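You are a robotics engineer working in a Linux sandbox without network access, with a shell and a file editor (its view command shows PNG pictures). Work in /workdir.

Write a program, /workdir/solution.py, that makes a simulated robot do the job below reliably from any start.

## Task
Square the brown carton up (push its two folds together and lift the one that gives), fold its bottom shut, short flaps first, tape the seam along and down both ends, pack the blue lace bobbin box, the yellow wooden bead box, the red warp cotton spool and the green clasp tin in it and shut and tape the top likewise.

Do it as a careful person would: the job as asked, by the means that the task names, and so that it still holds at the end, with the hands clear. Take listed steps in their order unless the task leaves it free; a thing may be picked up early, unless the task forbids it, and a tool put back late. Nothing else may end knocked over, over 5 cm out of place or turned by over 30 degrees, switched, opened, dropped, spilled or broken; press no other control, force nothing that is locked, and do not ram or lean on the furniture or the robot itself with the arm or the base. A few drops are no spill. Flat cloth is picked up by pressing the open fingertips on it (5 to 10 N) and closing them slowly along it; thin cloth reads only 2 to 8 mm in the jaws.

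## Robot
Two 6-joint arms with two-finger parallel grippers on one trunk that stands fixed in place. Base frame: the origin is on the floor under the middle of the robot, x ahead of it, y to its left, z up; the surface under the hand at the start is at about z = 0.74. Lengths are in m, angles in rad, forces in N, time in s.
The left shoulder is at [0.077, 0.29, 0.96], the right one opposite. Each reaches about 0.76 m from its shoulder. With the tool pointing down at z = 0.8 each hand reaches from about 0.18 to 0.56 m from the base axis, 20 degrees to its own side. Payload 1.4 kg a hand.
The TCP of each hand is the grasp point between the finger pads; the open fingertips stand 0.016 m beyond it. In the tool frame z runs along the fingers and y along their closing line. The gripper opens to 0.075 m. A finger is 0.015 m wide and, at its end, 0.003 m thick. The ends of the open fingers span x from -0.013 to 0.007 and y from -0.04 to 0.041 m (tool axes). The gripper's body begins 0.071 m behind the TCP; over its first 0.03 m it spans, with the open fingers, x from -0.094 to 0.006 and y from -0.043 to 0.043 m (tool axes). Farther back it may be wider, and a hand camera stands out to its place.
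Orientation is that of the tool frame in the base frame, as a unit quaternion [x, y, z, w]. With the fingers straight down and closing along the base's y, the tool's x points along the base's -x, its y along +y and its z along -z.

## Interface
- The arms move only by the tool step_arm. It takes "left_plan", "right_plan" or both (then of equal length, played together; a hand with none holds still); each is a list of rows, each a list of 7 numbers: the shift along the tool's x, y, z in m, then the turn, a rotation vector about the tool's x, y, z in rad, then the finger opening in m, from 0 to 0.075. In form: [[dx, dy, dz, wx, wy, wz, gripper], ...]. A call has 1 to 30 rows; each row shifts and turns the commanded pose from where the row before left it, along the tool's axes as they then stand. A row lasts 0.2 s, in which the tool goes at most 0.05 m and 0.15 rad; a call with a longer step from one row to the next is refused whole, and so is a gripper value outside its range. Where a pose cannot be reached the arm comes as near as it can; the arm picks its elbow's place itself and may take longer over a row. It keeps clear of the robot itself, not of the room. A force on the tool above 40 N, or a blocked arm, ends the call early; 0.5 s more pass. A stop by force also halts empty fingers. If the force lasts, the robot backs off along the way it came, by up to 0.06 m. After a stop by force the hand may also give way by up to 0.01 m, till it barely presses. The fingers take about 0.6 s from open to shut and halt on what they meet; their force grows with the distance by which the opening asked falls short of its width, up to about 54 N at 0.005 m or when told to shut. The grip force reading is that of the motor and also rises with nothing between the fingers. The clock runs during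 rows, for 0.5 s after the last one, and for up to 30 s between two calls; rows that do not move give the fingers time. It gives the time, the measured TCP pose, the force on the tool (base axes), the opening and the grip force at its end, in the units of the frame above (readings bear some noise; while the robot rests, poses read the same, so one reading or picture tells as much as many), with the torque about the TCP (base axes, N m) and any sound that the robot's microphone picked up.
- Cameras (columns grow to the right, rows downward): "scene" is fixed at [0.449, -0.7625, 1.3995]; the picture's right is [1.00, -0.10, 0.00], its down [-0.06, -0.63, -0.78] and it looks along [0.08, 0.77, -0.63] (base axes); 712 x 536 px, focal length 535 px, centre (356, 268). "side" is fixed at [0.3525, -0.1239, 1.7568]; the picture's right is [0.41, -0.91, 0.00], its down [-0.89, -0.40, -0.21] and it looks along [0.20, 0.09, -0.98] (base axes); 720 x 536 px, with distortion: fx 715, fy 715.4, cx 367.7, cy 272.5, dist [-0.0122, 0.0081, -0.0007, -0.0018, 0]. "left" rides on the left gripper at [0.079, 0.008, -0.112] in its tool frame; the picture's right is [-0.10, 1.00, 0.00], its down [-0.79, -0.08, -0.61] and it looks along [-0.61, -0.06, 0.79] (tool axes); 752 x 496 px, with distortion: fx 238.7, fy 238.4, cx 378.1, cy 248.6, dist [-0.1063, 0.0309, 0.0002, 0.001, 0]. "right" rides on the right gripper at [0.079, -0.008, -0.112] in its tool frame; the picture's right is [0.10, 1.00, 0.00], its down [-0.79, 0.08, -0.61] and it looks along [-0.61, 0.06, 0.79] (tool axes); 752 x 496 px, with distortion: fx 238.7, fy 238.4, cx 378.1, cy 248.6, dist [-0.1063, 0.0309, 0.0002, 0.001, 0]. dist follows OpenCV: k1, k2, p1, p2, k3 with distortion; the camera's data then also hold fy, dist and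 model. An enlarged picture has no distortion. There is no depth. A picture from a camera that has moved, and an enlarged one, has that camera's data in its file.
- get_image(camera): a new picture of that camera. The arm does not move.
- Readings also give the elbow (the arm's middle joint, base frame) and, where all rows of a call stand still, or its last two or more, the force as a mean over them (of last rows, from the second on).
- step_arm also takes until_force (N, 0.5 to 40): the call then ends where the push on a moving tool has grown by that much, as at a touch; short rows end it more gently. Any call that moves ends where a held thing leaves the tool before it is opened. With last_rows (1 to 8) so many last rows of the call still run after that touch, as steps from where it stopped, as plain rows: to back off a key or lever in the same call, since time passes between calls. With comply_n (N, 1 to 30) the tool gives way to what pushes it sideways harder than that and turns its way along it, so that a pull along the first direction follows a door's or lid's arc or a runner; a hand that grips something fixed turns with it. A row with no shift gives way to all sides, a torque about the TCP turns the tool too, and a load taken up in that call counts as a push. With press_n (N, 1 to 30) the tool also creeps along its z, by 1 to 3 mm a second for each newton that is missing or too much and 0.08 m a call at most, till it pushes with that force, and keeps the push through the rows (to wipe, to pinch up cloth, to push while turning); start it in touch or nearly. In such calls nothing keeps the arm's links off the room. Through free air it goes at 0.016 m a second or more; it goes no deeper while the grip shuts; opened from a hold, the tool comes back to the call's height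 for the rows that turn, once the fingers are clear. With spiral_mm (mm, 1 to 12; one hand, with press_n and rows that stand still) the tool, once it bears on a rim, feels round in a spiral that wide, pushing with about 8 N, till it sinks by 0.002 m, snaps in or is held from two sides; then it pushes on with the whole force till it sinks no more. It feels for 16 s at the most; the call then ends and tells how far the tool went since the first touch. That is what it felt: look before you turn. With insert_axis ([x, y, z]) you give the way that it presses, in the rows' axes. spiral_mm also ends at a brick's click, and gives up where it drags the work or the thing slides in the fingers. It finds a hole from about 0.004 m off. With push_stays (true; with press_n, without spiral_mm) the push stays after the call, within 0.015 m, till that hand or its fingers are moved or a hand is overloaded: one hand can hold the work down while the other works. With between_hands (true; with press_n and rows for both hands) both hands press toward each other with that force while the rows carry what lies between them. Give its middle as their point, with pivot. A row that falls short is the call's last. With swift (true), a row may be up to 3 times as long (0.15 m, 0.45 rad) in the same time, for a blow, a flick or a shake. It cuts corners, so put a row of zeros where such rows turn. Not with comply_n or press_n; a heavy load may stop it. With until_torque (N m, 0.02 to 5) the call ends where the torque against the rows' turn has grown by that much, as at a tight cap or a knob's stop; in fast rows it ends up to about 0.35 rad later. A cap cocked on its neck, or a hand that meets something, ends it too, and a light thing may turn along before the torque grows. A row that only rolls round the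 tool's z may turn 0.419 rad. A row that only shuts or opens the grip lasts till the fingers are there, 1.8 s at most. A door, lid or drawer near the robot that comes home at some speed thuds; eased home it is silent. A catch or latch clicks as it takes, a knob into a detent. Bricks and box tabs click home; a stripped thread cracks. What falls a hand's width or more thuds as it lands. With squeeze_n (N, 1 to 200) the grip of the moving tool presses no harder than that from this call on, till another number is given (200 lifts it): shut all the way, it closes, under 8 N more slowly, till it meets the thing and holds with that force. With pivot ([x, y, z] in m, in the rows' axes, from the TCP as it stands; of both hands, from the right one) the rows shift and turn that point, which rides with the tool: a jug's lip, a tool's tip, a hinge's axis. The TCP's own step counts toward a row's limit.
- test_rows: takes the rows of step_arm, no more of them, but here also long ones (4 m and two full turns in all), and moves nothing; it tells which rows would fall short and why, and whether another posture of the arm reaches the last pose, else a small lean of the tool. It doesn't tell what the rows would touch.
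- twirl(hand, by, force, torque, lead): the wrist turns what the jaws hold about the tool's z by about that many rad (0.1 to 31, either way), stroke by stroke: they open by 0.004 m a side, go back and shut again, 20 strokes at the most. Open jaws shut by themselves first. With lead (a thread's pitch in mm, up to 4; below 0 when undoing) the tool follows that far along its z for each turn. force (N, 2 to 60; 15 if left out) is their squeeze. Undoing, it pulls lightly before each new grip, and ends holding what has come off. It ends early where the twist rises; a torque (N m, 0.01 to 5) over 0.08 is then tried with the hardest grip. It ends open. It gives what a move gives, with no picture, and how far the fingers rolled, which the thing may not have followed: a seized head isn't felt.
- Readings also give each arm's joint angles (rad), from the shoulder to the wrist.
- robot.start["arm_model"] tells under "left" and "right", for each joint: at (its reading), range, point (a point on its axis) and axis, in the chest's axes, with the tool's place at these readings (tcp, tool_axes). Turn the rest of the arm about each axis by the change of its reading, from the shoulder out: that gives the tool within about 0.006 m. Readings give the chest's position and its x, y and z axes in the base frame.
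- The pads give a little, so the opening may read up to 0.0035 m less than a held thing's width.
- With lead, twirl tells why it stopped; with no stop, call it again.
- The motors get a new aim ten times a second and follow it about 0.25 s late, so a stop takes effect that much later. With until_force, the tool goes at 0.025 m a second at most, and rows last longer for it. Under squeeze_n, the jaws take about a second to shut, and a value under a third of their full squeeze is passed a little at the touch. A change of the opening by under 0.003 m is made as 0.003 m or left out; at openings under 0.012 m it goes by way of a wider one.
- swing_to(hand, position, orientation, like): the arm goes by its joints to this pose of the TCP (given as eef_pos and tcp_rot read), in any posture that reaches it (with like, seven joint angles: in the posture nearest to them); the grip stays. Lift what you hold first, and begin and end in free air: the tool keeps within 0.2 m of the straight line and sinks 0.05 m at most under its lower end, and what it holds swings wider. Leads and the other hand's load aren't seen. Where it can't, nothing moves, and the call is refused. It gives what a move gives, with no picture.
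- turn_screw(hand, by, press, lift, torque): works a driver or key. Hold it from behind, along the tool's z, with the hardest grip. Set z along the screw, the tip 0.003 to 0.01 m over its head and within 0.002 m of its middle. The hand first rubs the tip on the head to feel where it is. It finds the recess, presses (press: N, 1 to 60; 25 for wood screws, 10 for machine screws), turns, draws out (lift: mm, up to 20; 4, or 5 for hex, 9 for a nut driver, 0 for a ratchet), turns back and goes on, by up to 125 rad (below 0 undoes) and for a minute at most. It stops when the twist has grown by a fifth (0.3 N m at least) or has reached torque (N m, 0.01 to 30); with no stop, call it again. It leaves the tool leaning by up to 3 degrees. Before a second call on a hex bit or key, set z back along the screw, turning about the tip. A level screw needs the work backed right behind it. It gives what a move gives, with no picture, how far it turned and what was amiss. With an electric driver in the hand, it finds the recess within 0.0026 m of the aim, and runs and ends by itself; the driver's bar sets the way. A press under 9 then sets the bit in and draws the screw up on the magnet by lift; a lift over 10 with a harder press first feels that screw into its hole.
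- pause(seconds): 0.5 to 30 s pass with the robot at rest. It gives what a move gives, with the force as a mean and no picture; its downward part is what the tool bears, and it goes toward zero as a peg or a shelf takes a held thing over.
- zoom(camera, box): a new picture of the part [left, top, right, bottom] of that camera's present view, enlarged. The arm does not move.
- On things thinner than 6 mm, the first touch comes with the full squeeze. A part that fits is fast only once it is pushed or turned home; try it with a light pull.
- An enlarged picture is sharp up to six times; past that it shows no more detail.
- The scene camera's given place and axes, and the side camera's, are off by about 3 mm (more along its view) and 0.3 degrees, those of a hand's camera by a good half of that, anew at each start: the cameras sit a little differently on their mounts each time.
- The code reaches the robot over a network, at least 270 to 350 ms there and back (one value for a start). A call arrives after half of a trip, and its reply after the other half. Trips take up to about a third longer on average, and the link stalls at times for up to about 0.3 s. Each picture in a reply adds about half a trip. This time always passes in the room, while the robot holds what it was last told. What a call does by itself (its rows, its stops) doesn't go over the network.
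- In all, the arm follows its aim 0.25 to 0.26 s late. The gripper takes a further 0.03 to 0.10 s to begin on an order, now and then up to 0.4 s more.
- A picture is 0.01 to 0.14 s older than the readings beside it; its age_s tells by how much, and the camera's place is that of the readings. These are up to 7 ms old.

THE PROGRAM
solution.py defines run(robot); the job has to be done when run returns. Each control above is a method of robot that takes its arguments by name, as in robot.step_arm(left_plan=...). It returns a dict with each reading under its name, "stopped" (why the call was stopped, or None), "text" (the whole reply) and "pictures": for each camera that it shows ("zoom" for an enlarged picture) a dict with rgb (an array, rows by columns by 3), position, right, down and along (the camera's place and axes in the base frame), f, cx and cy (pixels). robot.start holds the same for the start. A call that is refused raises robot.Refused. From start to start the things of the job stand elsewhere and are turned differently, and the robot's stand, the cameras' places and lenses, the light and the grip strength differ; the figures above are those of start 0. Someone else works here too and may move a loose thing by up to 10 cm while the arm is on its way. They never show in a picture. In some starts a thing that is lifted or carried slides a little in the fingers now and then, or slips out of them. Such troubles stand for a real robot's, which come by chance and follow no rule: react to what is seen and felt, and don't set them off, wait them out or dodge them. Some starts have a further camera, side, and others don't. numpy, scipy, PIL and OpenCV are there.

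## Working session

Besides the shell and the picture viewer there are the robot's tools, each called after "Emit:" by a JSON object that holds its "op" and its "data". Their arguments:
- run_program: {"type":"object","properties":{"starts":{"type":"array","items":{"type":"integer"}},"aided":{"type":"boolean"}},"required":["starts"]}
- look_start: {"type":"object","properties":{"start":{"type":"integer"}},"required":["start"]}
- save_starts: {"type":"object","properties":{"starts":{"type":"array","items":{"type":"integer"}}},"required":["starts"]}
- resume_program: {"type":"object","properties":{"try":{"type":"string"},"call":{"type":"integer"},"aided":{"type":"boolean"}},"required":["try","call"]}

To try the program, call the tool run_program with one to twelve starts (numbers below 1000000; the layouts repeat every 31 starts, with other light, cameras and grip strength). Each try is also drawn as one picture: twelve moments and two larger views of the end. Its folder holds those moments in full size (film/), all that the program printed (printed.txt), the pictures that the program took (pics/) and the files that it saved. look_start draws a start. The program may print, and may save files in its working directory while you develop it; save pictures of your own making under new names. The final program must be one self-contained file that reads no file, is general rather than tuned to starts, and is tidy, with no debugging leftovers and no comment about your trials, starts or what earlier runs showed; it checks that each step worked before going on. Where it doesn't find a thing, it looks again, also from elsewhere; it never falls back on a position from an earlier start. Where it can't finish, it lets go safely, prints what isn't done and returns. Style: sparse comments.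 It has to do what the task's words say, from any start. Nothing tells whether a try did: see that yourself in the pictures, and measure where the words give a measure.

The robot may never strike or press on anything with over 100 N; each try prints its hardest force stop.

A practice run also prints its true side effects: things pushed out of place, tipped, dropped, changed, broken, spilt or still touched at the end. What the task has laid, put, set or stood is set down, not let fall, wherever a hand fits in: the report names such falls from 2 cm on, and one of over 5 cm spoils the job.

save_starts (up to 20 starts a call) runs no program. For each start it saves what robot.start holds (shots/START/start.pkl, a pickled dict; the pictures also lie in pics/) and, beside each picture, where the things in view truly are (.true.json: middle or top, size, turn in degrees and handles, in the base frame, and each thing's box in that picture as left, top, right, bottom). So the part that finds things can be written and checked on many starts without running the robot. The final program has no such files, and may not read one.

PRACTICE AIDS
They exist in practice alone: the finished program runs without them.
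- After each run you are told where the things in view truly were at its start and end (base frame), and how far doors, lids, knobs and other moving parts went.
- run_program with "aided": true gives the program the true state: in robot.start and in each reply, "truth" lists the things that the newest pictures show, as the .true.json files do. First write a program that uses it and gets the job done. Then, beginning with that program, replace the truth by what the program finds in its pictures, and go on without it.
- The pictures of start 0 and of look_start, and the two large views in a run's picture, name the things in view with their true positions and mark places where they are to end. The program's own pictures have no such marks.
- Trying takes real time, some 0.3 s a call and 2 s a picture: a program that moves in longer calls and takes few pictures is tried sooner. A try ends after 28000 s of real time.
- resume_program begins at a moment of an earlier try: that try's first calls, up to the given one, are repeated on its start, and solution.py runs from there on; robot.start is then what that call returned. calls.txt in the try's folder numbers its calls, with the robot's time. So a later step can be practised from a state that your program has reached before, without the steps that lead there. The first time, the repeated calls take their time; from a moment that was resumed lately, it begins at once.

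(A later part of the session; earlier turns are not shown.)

```bash
cd /workdir/src; cat d_eye.py e_find.py
```

```text
# ---------------------------------------------------------------- pictures

def camera_pose(pic):
    return Pose(pic['position'], Rot.from_matrix(np.column_stack([pic['right'], pic['down'], pic['along']])).as_matrix())


def nudge(x):
    return Pose(x[:3], Rot.from_rotvec(x[3:6]).as_matrix())


class View:
    """A picture, with colours scaled to make the table grey, and the balls that hide parts of it."""

    def __init__(self, pic, pose, balls, name='', slack=(0.002, 0.007)):
        self.pose, self.balls, self.name, self.slack = pose, balls, name, np.repeat(slack, 3)
        self.focal = vec(pic['f'], pic.get('fy', pic['f']))
        self.centre = vec(pic['cx'], pic['cy']) - 0.5
        self.dist = pic.get('dist', (0,) * 5)
        self.rgb = np.asarray(pic['rgb'], np.float32)
        spots = np.array([(x, y, TABLE) for x in np.arange(0.33, 0.63, 0.015) for y in np.arange(-0.55, 0.4, 0.015)])
        colours = self.sample(self.rgb, self.project(spots[self.sees(spots)])) + 1
        colours = colours[np.abs(np.log(colours / colours[:, 1:2])).max(axis=1) < 0.3]
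        self.grey = np.median(colours, axis=0) if len(colours) > 15 else vec(110, 115, 110)

    def project(self, points, pose=None):
        q = (pose or self.pose).inv()(points)
        xy = q[..., :2] / np.maximum(q[..., 2:], 0.3 * np.linalg.norm(q, axis=-1, keepdims=True))
        k1, k2, p1, p2, k3 = self.dist
        r = (xy ** 2).sum(axis=-1, keepdims=True)
        xy = xy * (1 + r * (k1 + r * (k2 + r * k3)) + 2 * xy @ vec(p2, p1)[:, None]) + r * vec(p2, p1)
        return xy * self.focal + self.centre

    def colours(self, points):
        return self.sample(self.rgb, self.project(points)) / self.grey

    def sees(self, points):
        uv = self.project(points)
        inside = ((uv > 3) & (uv < vec(*self.rgb.shape[1::-1]) - 4)).all(axis=1)
        rays = points - self.pose.p
        length = np.linalg.norm(rays, axis=1, keepdims=True)
        centres = self.balls[:, :3] - self.pose.p
        along = rays / length @ centres.T
        hidden = (along > 0) & (along < length) & ((centres ** 2).sum(axis=1) - along ** 2 < self.balls[:, 3] ** 2)
        return inside & ~hidden.any(axis=1) & (rays @ self.pose.R[:, 2] > 0.35 * length[:, 0])

    @staticmethod
    def sample(image, uv):
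        if not uv.size:
            return np.zeros(uv.shape[:-1] + image.shape[2:])
        grid = uv.reshape(len(uv), -1, 2).astype(np.float32)
        return cv2.remap(image, grid, None, cv2.INTER_LINEAR, borderMode=cv2.BORDER_REPLICATE).reshape(uv.shape[:-1] + image.shape[2:])


def struck(planes, origin, rays):
    """Where rays enter a convex solid, in ray lengths; infinite for a miss."""
    slope = rays @ planes[:, :3].T
    t = -(planes[:, :3] @ origin + planes[:, 3]) / np.where(np.abs(slope) < 1e-12, 1e-12, slope)
    enter, leave = np.where(slope < 0, t, 0).max(axis=1), np.where(slope < 0, np.inf, t).min(axis=1)
    return np.where(enter < leave, enter, np.inf)


def outline(view, pose, solids, others=(), spacing=4):
    """Points on the outline of convex solids, as weights of their corners, and the outward direction in the picture."""
    eye, corners = pose.p, np.vstack(solids)
    hulls = [ConvexHull(s) for s in solids]
    ends, shares, outs, first = [], [], [], 0
    for solid, hull in zip(solids, hulls):
        front = hull.equations[:, :3] @ eye + hull.equations[:, 3] > 0
        for face, k in zip(*np.nonzero(front[:, None] & ~front[hull.neighbors])):
            pair = np.delete(hull.simplices[face], k)
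            a, b = solid[pair] - eye
            n = int(np.linalg.norm(unit(a) - unit(b)) * view.focal[0] / spacing + 0.6)
            out = unit(np.cross(a, b))
            ends += [first + pair] * n
            shares += list((np.arange(n) + 0.5) / max(n, 1))
            outs += [out * np.sign(out @ (eye - solid.mean(axis=0)))] * n
        first += len(solid)
    weights = np.zeros((len(ends), len(corners)))
    if not ends:
        return weights, np.zeros((0, 2))
    ends, shares = np.array(ends), np.array(shares)
    weights[np.arange(len(ends))[:, None], ends] = np.column_stack([1 - shares, shares])
    points = weights @ corners
    beside = points - eye + np.array(outs) * np.linalg.norm(points - eye, axis=1, keepdims=True) * 1.2 / view.focal[0]
    keep = view.sees(view.pose(pose.inv()(points)))
    for hull in hulls:
        keep &= np.isinf(struck(hull.equations, eye, beside))
    for solid in others:
        keep &= struck(ConvexHull(solid).equations, eye, beside) > 0.97
    uv = view.project(points, pose)
    along = view.project(points + 0.01 * (corners[ends[:, 1]] - corners[ends[:, 0]]), pose) - uv
    normal = along[:, ::-1] * (1, -1) / (np.linalg.norm(along, axis=1, keepdims=True) + 1e-12)
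    normal *= np.sign(((view.project(eye + beside, pose) - uv) * normal).sum(axis=1, keepdims=True))
    return weights[keep], normal[keep]


def edge_profiles(view, uv, normal, paint, reach):
    """How much the picture looks like an outer edge of that paint, at half-pixel steps across the outline."""
    steps = np.arange(-reach - 2, reach + 2.1, 0.5)
    spots = uv[:, None] + steps[:, None] * normal[:, None]
    side = normal[:, None, ::-1] * (1, -1)
    colour = sum(view.sample(view.rgb, spots + k * side) for k in (-1.3, 0, 1.3)) / 3 / view.grey
    hue = paint.level((colour[:, 2:] + colour[:, :-2]) / 2)
    gate = ndimage.maximum_filter1d(hue[:, :-6] - hue[:, 6:], 7, axis=1)
    rise = np.linalg.norm(colour[:, 2:-6] + colour[:, 3:-5] - colour[:, 5:-3] - colour[:, 6:-2], axis=2)
    return np.clip((gate - 0.15) / 0.25, 0, 1) * (rise / (ndimage.maximum_filter1d(rise, 7, axis=1) + 1e-6)) ** 4


class Fit:
    """Fits numbers, and a little slack in each camera's place, to outlines in pictures.

    shapes(x) lists (solids, paint, other solids); place(x, view) is that view's camera pose."""

    def __init__(self, views, shapes, guess, spread, place=lambda x, view: view.pose):
        self.views, self.shapes, self.place, self.size = views, shapes, place, len(guess)
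        self.guess = np.concatenate([guess, np.zeros(6 * len(views))])
        self.spread = np.concatenate([spread] + [v.slack for v in views])
        self.all = self.guess.copy()
        self.error = np.array(spread, float)
        self.hits = self.counts = np.zeros((len(views), 1))

    @property
    def x(self):
        return self.all[:self.size]

    @property
    def support(self):
        return self.hits.sum() / (self.counts.sum() + 10)

    def slack(self, k):
        return self.all[self.size + 6 * k:self.size + 6 * k + 6]

    def camera(self, k, x=None):
        return self.place(self.x if x is None else x, self.views[k]) * nudge(self.slack(k))

    def linearise(self, reach):
        tried = [self.x] + list(self.x + 1e-3 * np.diag(self.spread[:self.size]))
        shapes = [self.shapes(x) for x in tried]
        corners = [np.vstack([s for solids, _, _ in parts for s in solids]) for parts in shapes]
        slopes, edges, owners = [], [], []
        for k, view in enumerate(self.views):
            pose = self.camera(k)
            marks = [outline(view, pose, solids, others) for solids, _, others in shapes[0]]
            weights, normals = block_diag(*[w for w, _ in marks]), np.vstack([n for _, n in marks])
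            part = np.repeat(np.arange(len(marks)), [len(n) for _, n in marks])
            points = weights @ corners[0]
            uv = view.project(points, pose)
            shifted = [view.project(weights @ c, self.camera(k, x)) for c, x in zip(corners[1:], tried[1:])]
            shifted += [view.project(points, pose * nudge(1e-3 * d)) for d in np.diag(view.slack)]
            slope = np.zeros((len(uv), len(self.all)))
            slope[:, np.r_[:self.size, self.size + 6 * k:self.size + 6 * k + 6]] = ((np.array(shifted) - uv) * normals).sum(axis=2).T * 1e3
            slopes.append(slope)
            edges += [edge_profiles(view, uv[part == i], normals[part == i], paint, reach) for i, (_, paint, _) in enumerate(shapes[0])]
            owners.append(part + k * len(marks))
        return np.vstack(slopes), np.vstack(edges), np.concatenate(owners), len(shapes[0])

    def improve(self, reach, search=False):
        slopes, edges, owners, parts = self.linearise(reach)
        count, size = slopes.shape
        steps = np.arange(-reach, reach + 0.1, 0.5)
        known = (self.all - self.guess) / self.spread

        def struck_edges(moves, blur):
            wide = ndimage.maximum_filter1d(edges, 2 * int(2 * blur) + 1, axis=1)
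            index = np.rint((moves @ slopes.T + reach) * 2).astype(int)
            return wide[np.arange(count), np.clip(index, 0, len(steps) - 1)] * ((index >= 0) & (index < len(steps)))

        def descend(move, widest):
            for width in np.geomspace(widest, 1.0, 8):
                pull = edges * np.exp(-0.5 * ((steps - (slopes @ move)[:, None]) / width) ** 2)
                mass = pull.sum(axis=1) + 1e-9
                weight = mass / (mass + 1) / (3 + width ** 2)
                normal = slopes.T * weight @ slopes + np.eye(size)
                move = np.linalg.solve(normal, slopes.T @ (weight * (pull @ steps) / mass) - known)
            return move, normal

        tries = [descend(np.zeros(size), reach / 3)]
        if search and count:
            moves = np.zeros((3000, size))
            moves[:, :self.size] = np.random.default_rng(0).normal(size=(3000, self.size)) - known[:self.size]
            best = np.argsort(-struck_edges(moves, reach / 10).sum(axis=1))[:6]
            tries += [descend(m, reach / 8 + 1) for m in moves[best]]
        moves = np.array([m for m, _ in tries])
        hits = struck_edges(moves, 1)
        k = np.argmax(hits.sum(axis=1) - 1.5 * ((moves + known) ** 2).sum(axis=1))
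        self.all = self.all + moves[k] * self.spread
        self.error = (np.sqrt(np.diag(np.linalg.inv(tries[k][1]))) * self.spread)[:self.size]
        self.hits, self.counts = [np.bincount(owners, w, len(self.views) * parts).reshape(-1, parts) for w in (hits[k], None)]
        return self

    def solve(self, reach=30):
        return self.improve(reach, True).improve(max(reach // 3, 6), True).improve(5)


# ---------------------------------------------------------------- shapes

def hue_and_depth(colours):
    mean = colours.mean(axis=-1, keepdims=True)
    chroma = (colours - mean) / (mean + 0.08)
    return np.arctan2(chroma @ (0, 0.866, -0.866), chroma @ (1, -0.5, -0.5)), np.linalg.norm(chroma, axis=-1)


class Paint:
    """A range of hues (degrees) and saturations, against the table's grey."""

    def __init__(self, hue, width, least, most=9):
        self.hue, self.width, self.least, self.most = rad(hue), rad(width), least, most
        self.tint = 1.15 * np.cos(self.hue - rad([0, 120, 240]))

    def level(self, colours):
        return colours @ self.tint / (colours.mean(axis=-1) + 0.075)

    def covers(self, colours):
        hue, depth = hue_and_depth(colours)
        return (np.abs(wrap(hue - self.hue)) < self.width) & (depth > self.least) & (depth < self.most)


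class Label:
    def level(self, colours):
        return 0.7 * np.log(colours[..., 0] + 0.05)


GREY = Paint(0, 181, -1, 0.16)
BROWN, TAPE, CARD, YELLOW = Paint(30, 10, 0.2, 0.52), Paint(28, 8, 0.52), Paint(30, 12, 0.2), Paint(45, 9, 0.45)
RED, GREEN, BLUE = Paint(2, 13, 0.45), Paint(135, 35, 0.2), Paint(-141, 25, 0.2)
CUBE = np.array([(x, y, z) for x in (-1, 1) for y in (-1, 1) for z in (-1, 1)], float)


def block(centre, half):
    return CUBE * half + centre


def drum(centre, radius, half, bevel=0.0, sides=14):
    rings = [(radius, half - bevel)] + [(radius - bevel, half)] * (bevel > 0)
    return np.array([heading(2 * np.pi * k / sides) * r * 1.012 + s * z * UP for k in range(sides) for r, z in rings for s in (-1, 1)]) + centre


def flat_carton():
    def sheet(length, a, b):
        return np.array([(x, y, z + t) for x in (-length, length) for y, z in (a, b) for t in (-0.0015, 0.0015)])
    return [sheet(0.12, (-0.028, 0.0015), (0.17, 0.0015)), sheet(0.117, (-0.17, 0.0065), (-0.032, 0.0017)),
            sheet(0.117, (0.032, 0.0095), (0.17, 0.0047)), sheet(0.12, (-0.17, 0.01), (0.028, 0.01))]


ITEMS = {'blue lace bobbin box': (BLUE, (0.115, 0.04, 0.028)), 'yellow wooden bead box': (YELLOW, (0.075, 0.05, 0.036)),
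         'red warp cotton spool': (RED, (0.047, 0.047, 0.043)), 'green clasp tin': (GREEN, (0.049, 0.049, 0.035))}
ROUND = [name for name, (_, size) in ITEMS.items() if size[0] == size[1]]
GUN_MIDDLE = flat_pose((0.1415, -0.0505, 0.029), 0)


def item_shape(name):
    length, width, height = ITEMS[name][1]
    if name not in ROUND:
        return block((0, 0, height / 2), vec(length, width, height) / 2)
    return drum((0, 0, height / 2), width / 2 - 0.0005, height / 2, 0.004 if 'spool' in name else 0.0)


def gun_parts():
    """Roll and handle; the origin is the roller's middle, x runs from the handle to it."""
    roll = drum((-0.105, 0.058, -0.0005), 0.0525, 0.0262, sides=20)
    handle = block((-0.23, 0.0334, 0.002), (0.0646, 0.009, 0.015))
    return [([roll], TAPE, [handle]), ([handle], RED, [roll])]


def moved(pose, parts):
    return [([pose(s) for s in solids], paint, [pose(s) for s in others]) for solids, paint, others in parts]


def item_parts(name):
    if 'tin' in name:
        return [([item_shape(name)], GREEN, []), ([drum((0, 0, 0.035), 0.0218, 0.0002)], Label(), [])]
    return [([item_shape(name)], ITEMS[name][0], [])]


def flaps(end, angles):
    """Boxes for the flaps at +x, -x (the long ones), +y and -y, each turned inward by its angle."""
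    boxes = []
    for out, angle in zip(np.array([(1, 0, 0), (-1, 0, 0), (0, 1, 0), (0, -1, 0)]), angles):
        hinge = out * (0.07, 0.1, 0) + (end * (0.05 - 0.003 * abs(out[1])) - 0.05) * UP
        axes = np.column_stack([mix(end * UP, -out, angle), np.cross(UP, out), mix(out, end * UP, angle)])
        boxes.append((Pose(hinge + 0.035 * axes[:, 0], axes), vec(0.035, 0.098 if out[0] else 0.067, 0.0015)))
    return boxes


def open_carton(skew, upper, lower):
    """The origin is the middle of the upper rim and y runs along the seam."""
    solids = [block((0, 0, -0.05), (0.0715, 0.1015, 0.0485))] + [p(CUBE * half) for p, half in flaps(1, upper) + flaps(-1, lower)]
    return [([s @ np.array([[np.cos(skew), np.sin(skew), 0], [0, 1, 0], [0, 0, 1]]) for s in solids], BROWN, [])]


SHAPES = {'carton': [(flat_carton(), BROWN, [])], 'gun': moved(GUN_MIDDLE, gun_parts()), **{name: item_parts(name) for name in ITEMS}}


# ---------------------------------------------------------------- finding things

CELL = 0.005
GRID = np.stack(np.meshgrid(np.arange(0.1, 0.95, CELL), np.arange(-0.8, 0.6, CELL), indexing='ij'), axis=-1)
FAULT_SPREAD = vec(0.008, 0.015, 0.02, 0.035, 0.025, 0.045, 0.008, 0.008, 0.008, 0.004, 0.004, 0.004)
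SURVEY = {'left': rad([(26, 8, 94, 62, 86, -51), (-1, 10, 109, 44, 54, -87), (81, 9, 134, 36, 145, -93),
                       (75, -1, 140, 13, 136, -83), (-8, -23, 147, 44, 40, 87), (37, 27, 86, 54, 90, 40)]),
          'right': rad([(18, 10, 100, 59, 94, -33), (7, 5, 124, 33, 77, -85), (62, -29, 147, 58, 139, -102),
                        (40, -7, 114, 61, 130, 14), (-15, 31, 88, 76, 52, 93), (-30, -2, 151, 8, 39, 96)])}


class Plan:
    """The table from above, put together from several views."""

    def __init__(self, views, height=0.02):
        points = np.dstack([GRID, np.full(GRID.shape[:2], TABLE + height)])
        self.colours = [v.colours(points) for v in views]
        self.weights = [v.sees(points.reshape(-1, 3)).reshape(GRID.shape[:2]) * v.focal[0] ** 2 * max(v.pose.p[2] - TABLE - height, 0)
                        / np.linalg.norm(points - v.pose.p, axis=2) ** 3 for v in views]

    def share(self, test):
        return (sum(w * test(c) for c, w in zip(self.colours, self.weights)) / (sum(self.weights) + 1e-9)).astype(np.float32)

    def spots(self, parts, period=np.pi, many=3):
        """The likeliest places of a thing on the grey table, best first."""
        parts = [(np.vstack(solids), self.share(paint.covers)) for solids, paint, _ in parts if isinstance(paint, Paint)]
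        span = int(max(np.linalg.norm(corners[:, :2], axis=1).max() for corners, _ in parts) / CELL) + 6
        yaws = np.arange(0, period, rad(6 if span > 25 else 18))
        scores = np.zeros((len(yaws), *GRID.shape[:2]))
        for score, yaw in zip(scores, yaws):
            for corners, share in parts:
                inside = np.zeros((2 * span + 1,) * 2, np.uint8)
                corners = flat_pose((0, 0, 0), yaw)(corners)[:, 1::-1] / CELL + span
                cv2.fillConvexPoly(inside, cv2.convexHull(np.rint(corners).astype(np.int32)), 1)
                around = cv2.dilate(inside, np.ones((11, 11))) - inside
                score += cv2.filter2D(share, -1, inside / inside.sum() - around / around.sum(), borderType=cv2.BORDER_CONSTANT)
        best = scores.max(axis=0) * np.minimum(ndimage.uniform_filter(self.share(GREY.covers), 2 * span + 9) / 0.35, 1)
        peaks = np.argwhere((best == ndimage.maximum_filter(best, 15)) & (best > 0.04))
        peaks = sorted(map(tuple, peaks), key=lambda p: -best[p])[:many]
        log('   spots', [(GRID[p], round(best[p], 2)) for p in peaks])
        return [on_table((*GRID[p], yaws[scores[:, p[0], p[1]].argmax()])) for p in peaks]


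def slots_side(views, pose):
    """The flat carton's pose, turned so that the slots of its upper layer lie on its left half."""
    def darkness(y):
        total = 0
        for v in views:
            line = pose([(x, y, 0.01) for x in (-0.11, -0.09, -0.07, 0.07, 0.09, 0.11)])
            across = line[v.sees(line)][:, None] + np.arange(-0.012, 0.0121, 0.001)[:, None] * pose.R[:, 1]
            light = v.sample(v.rgb, v.project(across))[..., 0]
            total += (1 - light.min(axis=1) / (np.median(light, axis=1) + 1)).sum()
        return total
    return pose if darkness(0.03) > darkness(-0.03) else pose.turned(UP, np.pi)


def locate(views, parts, guess, spread=(0.015, 0.15), reach=24):
    fit = Fit(views, lambda x: moved(flat_pose((x[0], x[1], guess.p[2]), x[2]), parts), numbers(guess), np.repeat(spread, (2, 1))).solve(reach)
    return flat_pose((*fit.x[:2], guess.p[2]), fit.x[2]), fit


def find(views, name, plan=None):
    """The thing's pose on the table, or None."""
    plan = plan or Plan(views)
    best, most = None, 0.4
    for guess in plan.spots(SHAPES[name], 2 * np.pi if name == 'gun' else np.pi):
        pose, fit = locate(views, SHAPES[name], guess, (0.012, 0.2))
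        if name == 'carton':
            pose, fit = locate(views, SHAPES[name], slots_side(views, pose), (0.005, 0.03), 8)
        log('   find', name, numbers(pose), round(fit.support, 2), int(fit.hits.sum()))
        if fit.support > most and fit.hits.sum() > 15:
            best, most = pose, fit.support
        if most > 0.6:
            break
    return best


def table_map(views, things):
    """For each cell of the grid, how far inside the table's open top it lies."""
    top = (Plan(views, 0).share(lambda c: GREY.covers(c) & (np.abs(np.log(c[..., 1] + 0.01)) < 0.45)) > 0.5).astype(np.uint8)
    for name, pose in things.items():
        corners = pose(np.vstack([s for solids, _, _ in SHAPES[name] for s in solids]))[:, :2]
        outline = cv2.convexHull(np.rint((corners - GRID[0, 0])[:, ::-1] / CELL).astype(np.int32))
        cv2.polylines(cv2.fillConvexPoly(top, outline, 1), [outline], True, 1, 5)
    top = ndimage.binary_opening(ndimage.binary_fill_holes(top), iterations=3)
    return ndimage.distance_transform_edt(top) * CELL


class Robot(Arms):
    """The arms and the cameras, and where the things are."""

    def __init__(self, robot):
        super().__init__(robot)
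        pictures = robot.start['pictures']
        self.mount = {h: self.reading(h).inv() * camera_pose(pictures[h]) for h in HANDS}
        self.fixed = {c: (camera_pose(p), (0.003, 0.005)) for c, p in pictures.items() if c not in HANDS}
        self.things, self.packed, self.doubts = {}, {}, []
        self.carton = self.table = self.home = None
        self.load = {h: NOTHING for h in HANDS}

    def view(self, camera, pic):
        balls = {h: arm_balls(h, self.read(h), self.opening(h), self.load[h]) for h in HANDS}
        if camera in self.fixed:
            pose, slack = self.fixed[camera]
            return View(pic, pose, np.vstack(list(balls.values())) + (0, 0, 0, 0.018), camera, slack)
        pose = self.read(camera) * self.mount[camera]
        own = balls.pop(camera)
        own = own[np.linalg.norm(own[:, :3] - pose.p, axis=1) > own[:, 3] + 0.078] + (0, 0, 0, 0.008)
        view = View(pic, pose, np.vstack([own, balls.popitem()[1] + (0, 0, 0, 0.018)]), camera)
        view.reading = self.reading(camera)
        return view

    def look(self, *cameras):
        return [self.view(c, self.robot.get_image(camera=c)['pictures'][c]) for c in cameras]

    def aim(self, view, fault):
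        return actual(view.name, view.reading, fault) * self.mount[view.name]

    def adopt(self, hand, fault, views):
        self.correct(hand, fault)
        for v in views:
            if v.name == hand:
                pose = self.aim(v, fault)
                v.balls, v.pose = placed(pose * v.pose.inv(), v.balls), pose

    def calibrate(self, views):
        """Finds the things, and from their outlines in all views the faults of the arms."""
        carton = Plan(views, 0.01).spots(SHAPES['carton'])
        if not carton:
            raise Trouble('no flat carton is in sight')
        x, spread = numbers(carton[0]), (0.012, 0.012, 0.06)
        for h in 'right', 'left':
            fit = Fit([v for v in views if v.name == h or v.name in self.fixed], lambda x: moved(on_table(x), SHAPES['carton']),
                      np.r_[x, np.zeros(12)], np.r_[spread, FAULT_SPREAD],
                      lambda x, v: self.aim(v, x[3:]) if v.name == h else v.pose).solve(42)
            log('   arm', h, fit.x, fit.support)
            x, spread = fit.x[:3], (0.004, 0.004, 0.015)
            self.adopt(h, fit.x[3:], views)
        plan = Plan(views)
        found = {name: pose for name in SHAPES if (pose := find(views, name, plan))}
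        if 'carton' not in found:
            raise Trouble('the flat carton is not seen clearly')
        faults = lambda x, h: x[12:24] if h == 'right' else x[:12]
        fit = Fit(views, lambda x: [p for k, name in enumerate(found) for p in moved(on_table(x[24 + 3 * k:]), SHAPES[name])],
                  np.r_[np.zeros(24), np.ravel([numbers(p) for p in found.values()])],
                  np.r_[FAULT_SPREAD, FAULT_SPREAD, (0.02, 0.02, 0.1) * len(found)],
                  lambda x, v: self.aim(v, faults(x, v.name)) if v.name in HANDS else v.pose)
        fit.all[:24] = np.r_[self.fault['left'], self.fault['right']]
        fit.improve(12).improve(6).improve(4)
        log('   all', fit.x[:12], fit.x[12:24], round(fit.support, 2), (fit.hits.sum(axis=1) / (fit.counts.sum(axis=1) + 1)).round(2))
        for h in HANDS:
            self.adopt(h, faults(fit.x, h), views)
        for k, v in enumerate(views):
            if v.name in self.fixed:
                self.fixed[v.name] = fit.camera(k), (0.0015, 0.0015)
        self.things.update({name: on_table(fit.x[24 + 3 * k:]) for k, name in enumerate(found)})
        self.table = table_map(views, self.things)

    def feel(self, **poses):
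        """Lowers the fingertips onto the table, and corrects their length by the height at which they bear."""
        self.move(**{h: p.shifted(0.008 * UP) for h, p in poses.items()}, step=0.02)
        for depth in np.arange(0.002, 0.025, 0.005):
            self.move(**{h: p.shifted(-depth * UP) for h, p in poses.items()}, rest=1)
            for h in [h for h, p in poses.items() if self.read(h).p[2] - p.p[2] + depth > 0.0055]:
                tips = placed(self.read(h), hand_balls(self.opening(h)))
                longer = ((tips[:, 2] - tips[:, 3]).min() - TABLE) / -poses.pop(h).R[2, 2]
                log('   longer', h, longer)
                self.mount[h] = self.mount[h].shifted((0, 0, -longer))
                self.correct(h, self.fault[h] + longer * np.eye(12)[11])
            if not poses:
                return
        raise Trouble('a fingertip found no table to stand on')

    def survey(self):
        views = [self.view(c, pic) for c, pic in self.robot.start['pictures'].items()]
        for left, right in zip(SURVEY['left'], SURVEY['right']):
            go(self, [PLATFORM, (flat_pose((0.5, 0, TABLE), 0), (0.5, 0.8, 0.06))], left=tool('left', left), right=tool('right', right))
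            views += self.look(*HANDS)
        return views
```

```bash
cd /workdir/src; cat f_carton.py f_things.py g_square.py
```

```text
# ---------------------------------------------------------------- watching the carton

class Carton:
    """The opened carton: its pose, its skew and the angles of the flaps at both ends."""

    def __init__(self, pose, skew=0.0, upper=(0, 0, 0, 0), lower=(0, 0, 0, 0)):
        self.pose, self.skew, self.upper, self.lower = pose, skew, np.array(upper, float), np.array(lower, float)
        self.middle = pose((0, 0, -0.05))
        self.place = on_table((*self.middle[:2], bearing(pose.R[:, 1]) - np.pi / 2))
        self.tilt = np.arctan2(self.place.R[:, 0] @ pose.R[:, 2], pose.R[2, 2])
        self.support = 0.0

    def parts(self):
        return moved(self.pose, open_carton(self.skew, self.upper, self.lower))

    def bounds(self):
        return bounds(self.pose, open_carton(self.skew, self.upper, self.lower))

    def panels(self):
        """Boxes for the walls and the upper flaps."""
        walls = [(flat_pose((0, 0, -0.05), 0).shifted(s * vec(*at, 0)), vec(*half, 0.05)) for s in (1, -1)
                 for at, half in (((0.07, 0), (0.0015, 0.1)), ((0, 0.1), (0.07, 0.0015)))]
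        return [(self.pose * pose, half) for pose, half in walls + flaps(1, self.upper)]

    def resting(self, place, tilt):
        """This carton on the table, its middle over the place, rolled about the seam's direction."""
        pose = place * Pose((0, 0, 0), rot_y(tilt)) * flat_pose((0, 0, 0.05), 0)
        lowest = pose(np.vstack(open_carton(self.skew, self.upper, self.lower)[0][0]))[:, 2].min()
        return Carton(pose.shifted((TABLE - lowest) * UP), self.skew, self.upper, self.lower)

    def fitted(self, views, loose=0.06, spread=(0.012, 0.012, 0.08, 0.04)):
        def carton(x):
            return Carton(self.pose.turned(UP, x[2], self.middle).shifted((x[0], x[1], 0)), x[3], x[4:8], x[8:])
        fit = Fit(views, lambda x: carton(x).parts(), np.r_[0, 0, 0, self.skew, self.upper, self.lower],
                  np.r_[spread, loose * np.ones(4), np.where(self.lower > 1, 1e-4, 0.04)]).solve()
        found = carton(fit.x)
        found.support = fit.support
        log('   carton', numbers(found.place), np.degrees([found.place.yaw, found.tilt, found.skew, *found.upper, *found.lower]).round(),
            round(fit.support, 2), [(v.name, int(h), int(c)) for v, h, c in zip(views, fit.hits[:, 0], fit.counts[:, 0])])
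        return found

    def sought(self, views):
        """This carton where its bulk best covers what is brown in the views."""
        points = np.dstack([GRID[::3, ::3], np.full(GRID[::3, ::3].shape[:2], TABLE + 0.08)]).reshape(-1, 3)
        points = points[np.linalg.norm(points - self.middle, axis=1) < 0.42]
        seen = [points[v.sees(points)] for v in views]
        brown = [np.where(CARD.covers(v.colours(p)), 1, -1) for v, p in zip(views, seen)]
        planes = np.unique(ConvexHull(self.place.inv()(np.vstack(self.parts()[0][0]))).equations.round(3), axis=0)

        def cost(*x):
            back = on_table(x).inv()
            return -sum(b[np.isfinite(struck(planes, back(v.pose.p), (p - v.pose.p) @ back.R.T))].sum() for v, p, b in zip(views, seen, brown))
        here = numbers(self.place)
        return self.resting(on_table(cheapest(cost, *zip(here - (0.16, 0.16, 1), here + (0.16, 0.16, 1)))[0]), self.tilt)

    def flap_angles(self, views, *others):
        """For each upper flap, its supposed angle, unless one of the others fits the outlines clearly better."""
        def score(upper):
            fit = Fit(views, lambda x: Carton(self.pose, self.skew, x, self.lower).parts(), upper, (0.1,) * 4).improve(12).improve(5)
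            return fit.hits.sum() - 0.45 * fit.counts.sum(), fit.x
        most, upper = score(self.upper)
        for k in range(4):
            for angle in rad(others):
                if abs(angle - upper[k]) > 0.3:
                    found, angles = score(np.where(np.arange(4) == k, angle, upper))
                    log('   flap', k, np.degrees(angles).round(), round(found - most))
                    if found > most + 10:
                        most, upper = found, angles
        return upper

    def taped(self, views):
        """How much deeper the colour is along the seam than beside it: on top, and down both ends."""
        def contrast(points, normal):
            found = []
            for v in views:
                lines = [self.pose(vec(*points) + (x, 0, 0)) for x in (-0.048, -0.011, 0.011, 0.048)]
                seen = np.all([v.sees(line) for line in lines], axis=0)
                facing = unit(v.pose.p - lines[1].mean(axis=0)) @ self.pose.R @ normal
                if facing > 0.2 and seen.sum() > 3:
                    depth = np.array([hue_and_depth(v.colours(line[seen]))[1] for line in lines])
                    found.append(np.percentile(depth[1:3].mean(axis=0) - depth[::3].min(axis=0), 25))
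                    log('   strip', normal, v.name, round(facing, 2), seen.sum(), depth.mean(axis=1).round(2), round(found[-1], 2))
            return max(found, default=np.nan)
        top = contrast([(0, y, 0.002) for y in np.linspace(-0.085, 0.085, 12)], UP)
        return vec(top, *[contrast([(0, s * 0.1015, z) for z in np.linspace(-0.04, -0.01, 8)], vec(0, s, 0)) for s in (1, -1)])


def watching(hand, target, distance=0.25, lean=rad(38), aside=0.0):
    out = heading(bearing(target - shoulder(hand)) + aside)
    R = frame(mix(-UP, out, lean), -out)
    return eased(hand, Pose(target - R @ (-0.01, 0, distance), R))


def bounds(pose, parts):
    corners = np.vstack([s for solids, _, _ in parts for s in solids])
    return Pose(pose((corners.min(axis=0) + corners.max(axis=0)) / 2), pose.R), np.ptp(corners, axis=0) / 2


def room(A, *without):
    """Boxes that the hands keep clear of."""
    boxes = [PLATFORM] + [bounds(pose, SHAPES[name]) for name, pose in A.things.items() if name not in without]
    return boxes + ([A.carton.bounds()] if A.carton and 'carton' not in without else [])


def look_all(A):
    return A.look(*HANDS, *A.fixed)


def step_back(A, target, aside=0.0):
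    go(A, room(A), left=watching('left', target, 0.28, rad(48), rad(-20) + aside), right=watching('right', target, aside=rad(8) + aside),
       grip={h: OPEN for h in HANDS})


def inspect(A, loose=0.06):
    """Steps back from the opened carton and measures it; searches for it if it is not as supposed."""
    guesses, views = [A.carton] + A.doubts, []
    for aside in 0, rad(25), rad(-20):
        step_back(A, A.carton.middle, aside)
        views += look_all(A)
        found = max((g.fitted(views, loose) for g in guesses), key=lambda c: c.support)
        if found.support < 0.62:
            others = [g.sought(views).fitted(views, loose).fitted(views, loose) for g in guesses]
            found = max(others + [found], key=lambda c: c.support)
        if found.support > 0.55:
            A.carton, A.doubts = found, []
            truth(A)
            return views
    raise Trouble('the carton is not seen clearly')


def approach(A, grip, **poses):
    """Brings the hands near the opened carton, and makes sure that it is still there."""
    go(A, room(A), grip, **poses)
    found = A.carton.fitted(look_all(A))
    if found.support < 0.35 or not found.place.near(A.carton.place, 0.015, 8):
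        raise Trouble('the carton has moved')


# ---------------------------------------------------------------- loose things

def seek(A, name):
    """Looks for a thing around its last place, then all over the table."""
    last = [A.things.pop(name).p] if name in A.things else []
    for target in last + [vec(0.48, y, TABLE) for y in (0.18, -0.45, -0.1)]:
        aims = {h: target if abs(target[1] - shoulder(h)[1]) < 0.5 else vec(0.45, -0.1 * SIDE[h], TABLE) for h in HANDS}
        go(A, room(A), **{h: watching(h, aims[h] + 0.06 * UP, 0.24, rad(35), rad(-12)) for h in HANDS if h not in A.held})
        pose = find(look_all(A), name)
        if pose:
            A.things[name] = pose
            return
    raise Trouble(f'the {name} is nowhere to be seen')


def spot(A, name, *cameras):
    """Measures a thing's place anew; tells whether it is about where it was."""
    before = A.things[name]
    pose, fit = locate(A.look(*cameras), SHAPES[name], before, (0.012, 1e-3 if name in ROUND else 0.15))
    log('   spot', name, numbers(before), numbers(pose), round(fit.support, 2), int(fit.hits.sum()), true_of(A, name))
    if fit.support > 0.4:
        A.things[name] = pose
    else:
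        seek(A, name)
    return fit.support > 0.4 and pose.near(before, 0.014, 12)


def take(A, hand, name, width, plan):
    """plan() gives the pose for the grip and the opening for the approach, from where the thing now lies."""
    for _ in range(5):
        pose, opening = plan()
        grip = A.things[name].inv() * pose
        go(A, room(A), {hand: opening}, **{hand: eased(hand, pose.back(0.075), rad(3))})
        if spot(A, name, hand):
            break
    else:
        raise Trouble(f'the {name} does not stay in one place')
    pose = A.things[name] * grip
    A.move(**{hand: pose.back(0.035)})
    error = np.clip(A.read(hand).p - A.cmd[hand].p, -0.006, 0.006)
    A.move(**{hand: pose.shifted(-0.7 * error)}, step=0.015, rest=1)
    A.jaws(**{hand: 0})
    if not -0.008 < A.opening(hand) - width < 0.018:
        raise Trouble(f'the fingers missed the {name}')
    A.held[hand] = name, width, pose, opening
    return pose


def set_down(A, hand, pose, opening=None):
    opening = opening or A.held[hand][3]
    A.move(**{hand: pose.shifted(0.012 * UP)})
    A.move(**{hand: pose.shifted(-0.001 * UP)}, step=0.007, rest=1)
    del A.held[hand]
    A.load[hand] = NOTHING
    A.jaws(**{hand: opening})
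    A.move(**{hand: eased(hand, pose.back(0.075), rad(3))})


def outline_points(name, pose):
    centre, half = bounds(pose, SHAPES[name])
    grid = np.mgrid[-1:1:9j, -1:1:5j, 0:1].reshape(3, -1).T
    return np.column_stack([centre(grid * half)[:, :2], np.full(len(grid), TABLE + 0.005), np.zeros(len(grid))])


def free_place(A, name, wish, gap, taken=()):
    """The place nearest to the wish where a thing lies on the table, that far from all else."""
    boxes = room(A, name) + list(taken)
    for shift in sorted(np.mgrid[-0.24:0.25:0.015, -0.24:0.25:0.015, 0:1].reshape(3, -1).T, key=np.linalg.norm):
        points = outline_points(name, wish.shifted(shift))
        cells = np.rint((points[:, :2] - GRID[0, 0]) / CELL).astype(int)
        inland = ndimage.map_coordinates(A.table, cells.T, order=0)
        if np.percentile(inland, 15) > 0.012 and min(clear_of_box(points, *b) for b in boxes) > gap:
            return wish.shifted(shift)
    raise Trouble(f'the table has no room for the {name}')


def hardship(hand, pose, opening, boxes, gap=0.006):
    """Zero for a pose well within reach and clear of everything, one at the limit of either."""
    clear = clear_of_room(placed(pose, hand_balls(opening)), boxes)
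    return max(0, 1 - joints(hand, pose)[1] / rad(9)) ** 2 + max(0, 1 - clear / gap) ** 2


def item_grip(name, pitch, depth, along=0.0):
    R = frame(mix(-UP, heading(0), pitch), -heading(0))
    return Pose(vec(along, 0, ITEMS[name][1][2] - depth) + R @ (0.003, 0, -0.008), R)


def plan_shift(A, hand, name, goal):
    """The easiest way to move an item; a box that lies awkwardly far out is taken askew."""
    _, width, height = ITEMS[name][1]
    boxes = room(A, name)

    def way(spin, pitch, side, askew, opening, depth, swing):
        start = A.things[name].turned(UP, spin if name in ROUND else np.pi * round(spin / np.pi))
        grip, pad, end = item_grip(name, pitch, depth), start((0, 0, height - depth)), goal.turned(UP, swing)
        return start, (start * grip).turned(start.R[:, 0], side, pad).turned(UP, askew, pad), end, end * grip

    def cost(spin, pitch, side, askew, opening, depth, swing):
        start, pick, _, put = way(spin, pitch, side, askew, opening, depth, swing)
        wishes = pitch / 1.2, side / 0.3, askew / 0.4, (0.018 - depth) / 0.02, loose * wrap(swing, np.pi) / 0.6
        return np.square(wishes).sum() + 3 * (hardship(hand, pick, opening, boxes + [bounds(start, SHAPES[name])]) + hardship(hand, put, opening, boxes))

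    loose = name not in ROUND
    x, price = cheapest(cost, (-np.pi, np.pi), (-0.5, 1.05), (-0.4 * loose, 0.4 * loose), (-0.55 * loose, 0.55 * loose),
                        (width + 0.012, min(OPEN, width + 0.03)), (0.008, 0.02), (-np.pi, np.pi))
    log('   plan', hand, name, np.degrees(x[[1, 2, 3, 6]]).round(), x[4:6], round(price, 2))
    return price, *way(*x)[1:], x[4]


def shift_item(A, name, goal):
    hand = min(HANDS, key=lambda h: plan_shift(A, h, name, goal)[0] + 0.3 * SIDE[h])
    rest(A, HANDS[1 - HANDS.index(hand)])
    end = put = None

    def plan():
        nonlocal end, put
        _, pick, end, put, opening = plan_shift(A, hand, name, goal)
        return pick, opening

    pick = take(A, hand, name, ITEMS[name][1][1], plan)
    A.load[hand] = item_balls(name, put.inv() * end)
    A.move(**{hand: eased(hand, pick.shifted(0.065 * UP), rad(3))})
    go(A, room(A, name), **{hand: eased(hand, put.shifted(0.065 * UP), rad(3))})
    set_down(A, hand, put)
    A.things[name] = end
    spot(A, name, hand)


def item_balls(name, pose):
    length, width, height = ITEMS[name][1]
    return placed(pose, np.array([(x, 0, height / 2, 0.55 * width) for x in np.linspace(-0.5, 0.5, 3) * (length - width)]))


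def rest(A, hand):
    """Takes a hand to its own side."""
    pose = watching(hand, vec(0.47, -0.24 * SIDE[hand], TABLE), 0.26, rad(25))
    if not A.cmd[hand].near(pose, 0.02, 10):
        go(A, room(A), **{hand: pose})


# ---------------------------------------------------------------- squaring

SQUARING = on_table((0.45, -0.17, rad(3)))


def see_flat(A):
    if 'carton' not in A.things:
        seek(A, 'carton')
    step_back(A, A.things['carton'].p)
    spot(A, 'carton', *HANDS, *A.fixed)


def reach_flat(A, grip, **poses):
    go(A, room(A), grip, **poses)
    before = A.things['carton']
    if not spot(A, 'carton', *HANDS, *A.fixed):
        raise Trouble('the flat carton has moved')
    A.things['carton'] = before


def drag(A, goal):
    """Slides the flat carton under two fingertips."""
    start = A.things['carton']
    across = heading(np.pi / 2 + start.yaw - start.toward(goal, 0.5).yaw)
    spots = {h: start.inv()(start.p - SIDE[h] * 0.095 * across + 0.009 * UP) for h in HANDS}

    def pose(h, place, lift=0.0, over=0.0):
        out = unit((place(spots[h]) - shoulder(h)) * (1, 1, 0))
        beyond = over * unit(goal(spots[h]) - start(spots[h]))
        return tip_pose(place(spots[h]) + lift * UP + beyond, mix(-UP, out, leans[h]), -out)

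    leans = {h: rad(10) for h in HANDS}
    for h in HANDS:
        while leans[h] < rad(40) and margin(h, [pose(h, p, lift) for p in (start, goal) for lift in (0, 0.06)]) < rad(8):
            leans[h] += rad(4)

    reach_flat(A, {h: 0 for h in HANDS}, **{h: pose(h, start, 0.05) for h in HANDS})
    A.move(*[pose(h, start, 0.002) for h in HANDS])
    A.move(*[[pose(h, start)] * 5 + [pose(h, start.toward(goal, k / 4)) for k in range(1, 5)] + [pose(h, goal, 0, 0.012)]
             for h in HANDS], step=0.009, press_n=7)
    A.move(*[pose(h, goal, 0.06) for h in HANDS])
    for h in HANDS:
        A.reset(h)
    A.things['carton'] = goal


def square(A):
    """The left hand stops the left fold, the right hand pushes the right one and lifts it over."""
    flat = A.things['carton']
    v, u = flat.R[:, 0], -flat.R[:, 1]
    origin = flat.p - 0.07 * u
    fold_error = 0.0

    def blocker(gap, lift=0.0, tilt=27, push=0.0):
        pose = tip_pose(origin - (gap + 0.103) * u + (lift + 0.001) * UP, mix(-UP, u, rad(tilt)), -v)
        return leaning('left', pose, push * (u - 0.3 * UP))

    def lifter(angle, lean=0, push=0.0, down=0.0, lift=0.0, gap=0.0):
        fold = origin + (0.1 + gap + fold_error) * u + (0.006 + lift) * UP + 0.14 * mix(u, UP, rad(angle))
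        z = mix(-UP, u, rad(lean))
        pose = tip_pose(fold + 0.011 * z + 0.0142 * mix(u, UP, rad(lean)), z, u)
        return leaning('right', pose, -push * u - down * UP, fold)

    def squeeze(*rows):
        A.move([blocker(0.01, -0.003, push=0.65 * f) for _, _, f in rows], [lifter(*row) for row in rows], step=0.012, turn=0.05)
        return np.linalg.norm(A.read('right')((-0.013, 0, 0.01)) - A.read('left')((0, 0, TIP)))

    reach_flat(A, {'left': 0, 'right': 0.045}, left=blocker(0.012, 0.05), right=lifter(2, lift=0.05, gap=0.012))
    A.feel(left=blocker(0.012), right=lifter(2, gap=0.012))
    for lean in -10, -14, -7:
        A.move(blocker(0.012, -0.003), lifter(2, lean, gap=0.012, lift=0.003))
        A.move(right=lifter(2, lean, gap=-0.038 - fold_error, lift=0.003), step=0.008, rest=1)
        fold_error += (A.read('right').p - lifter(2, lean).p) @ u
        shut = squeeze((2, lean, 7), (2, lean, 15), (3, lean, 20))
        closer = shut - squeeze((7, lean, 23), (7, lean - 6, 23), (8, lean + 4, 23), (16, lean, 21), (26, lean, 17), (36, lean, 11))
        log('   closer', fold_error, closer)
        if 0.002 < closer < 0.03:
            break
        if closer > 0.03:
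            raise Trouble('the fold slipped from the finger')
        squeeze((26, lean, 10), (14, lean, 10), (4, lean, 8), (3, lean, 0))
        A.move(blocker(0.022, 0.002), lifter(2, lean, gap=0.02, lift=0.01), step=0.012)
    else:
        raise Trouble('the carton does not open')
    squeeze((45, -5, 7))
    plan = (55, -3, 6, 1), (65, 2, 5.5, 3), (75, 8, 5, 6), (85, 12, 4.5, 8)
    A.move(blocker(0.012, -0.002, 36), [lifter(*row) for row in plan], step=0.015)
    A.move([blocker(0.05, 0.03, 40), blocker(0.13, 0.2, 20)], step=0.04)
    plan = (95, 15, 3.5, 9), (105, 18, 2.5, 9), (115, 20, 1.5, 9), (125, 20, 1, 8), (134, 20, 1, 9)
    A.move(right=[lifter(*row) for row in plan], step=0.012)
    A.pause(4)
    plan = (130, 5), (115, 5), (100, 4), (90, 2)
    A.move(right=[lifter(a, 20, 1, down) for a, down in plan] + [lifter(85, lift=0.06, gap=0.02)], step=0.015)
    del A.things['carton']
    A.carton = Carton(Pose(origin + fold_error * u - 0.05 * v + 0.0715 * UP, frame(-v, UP)))
```

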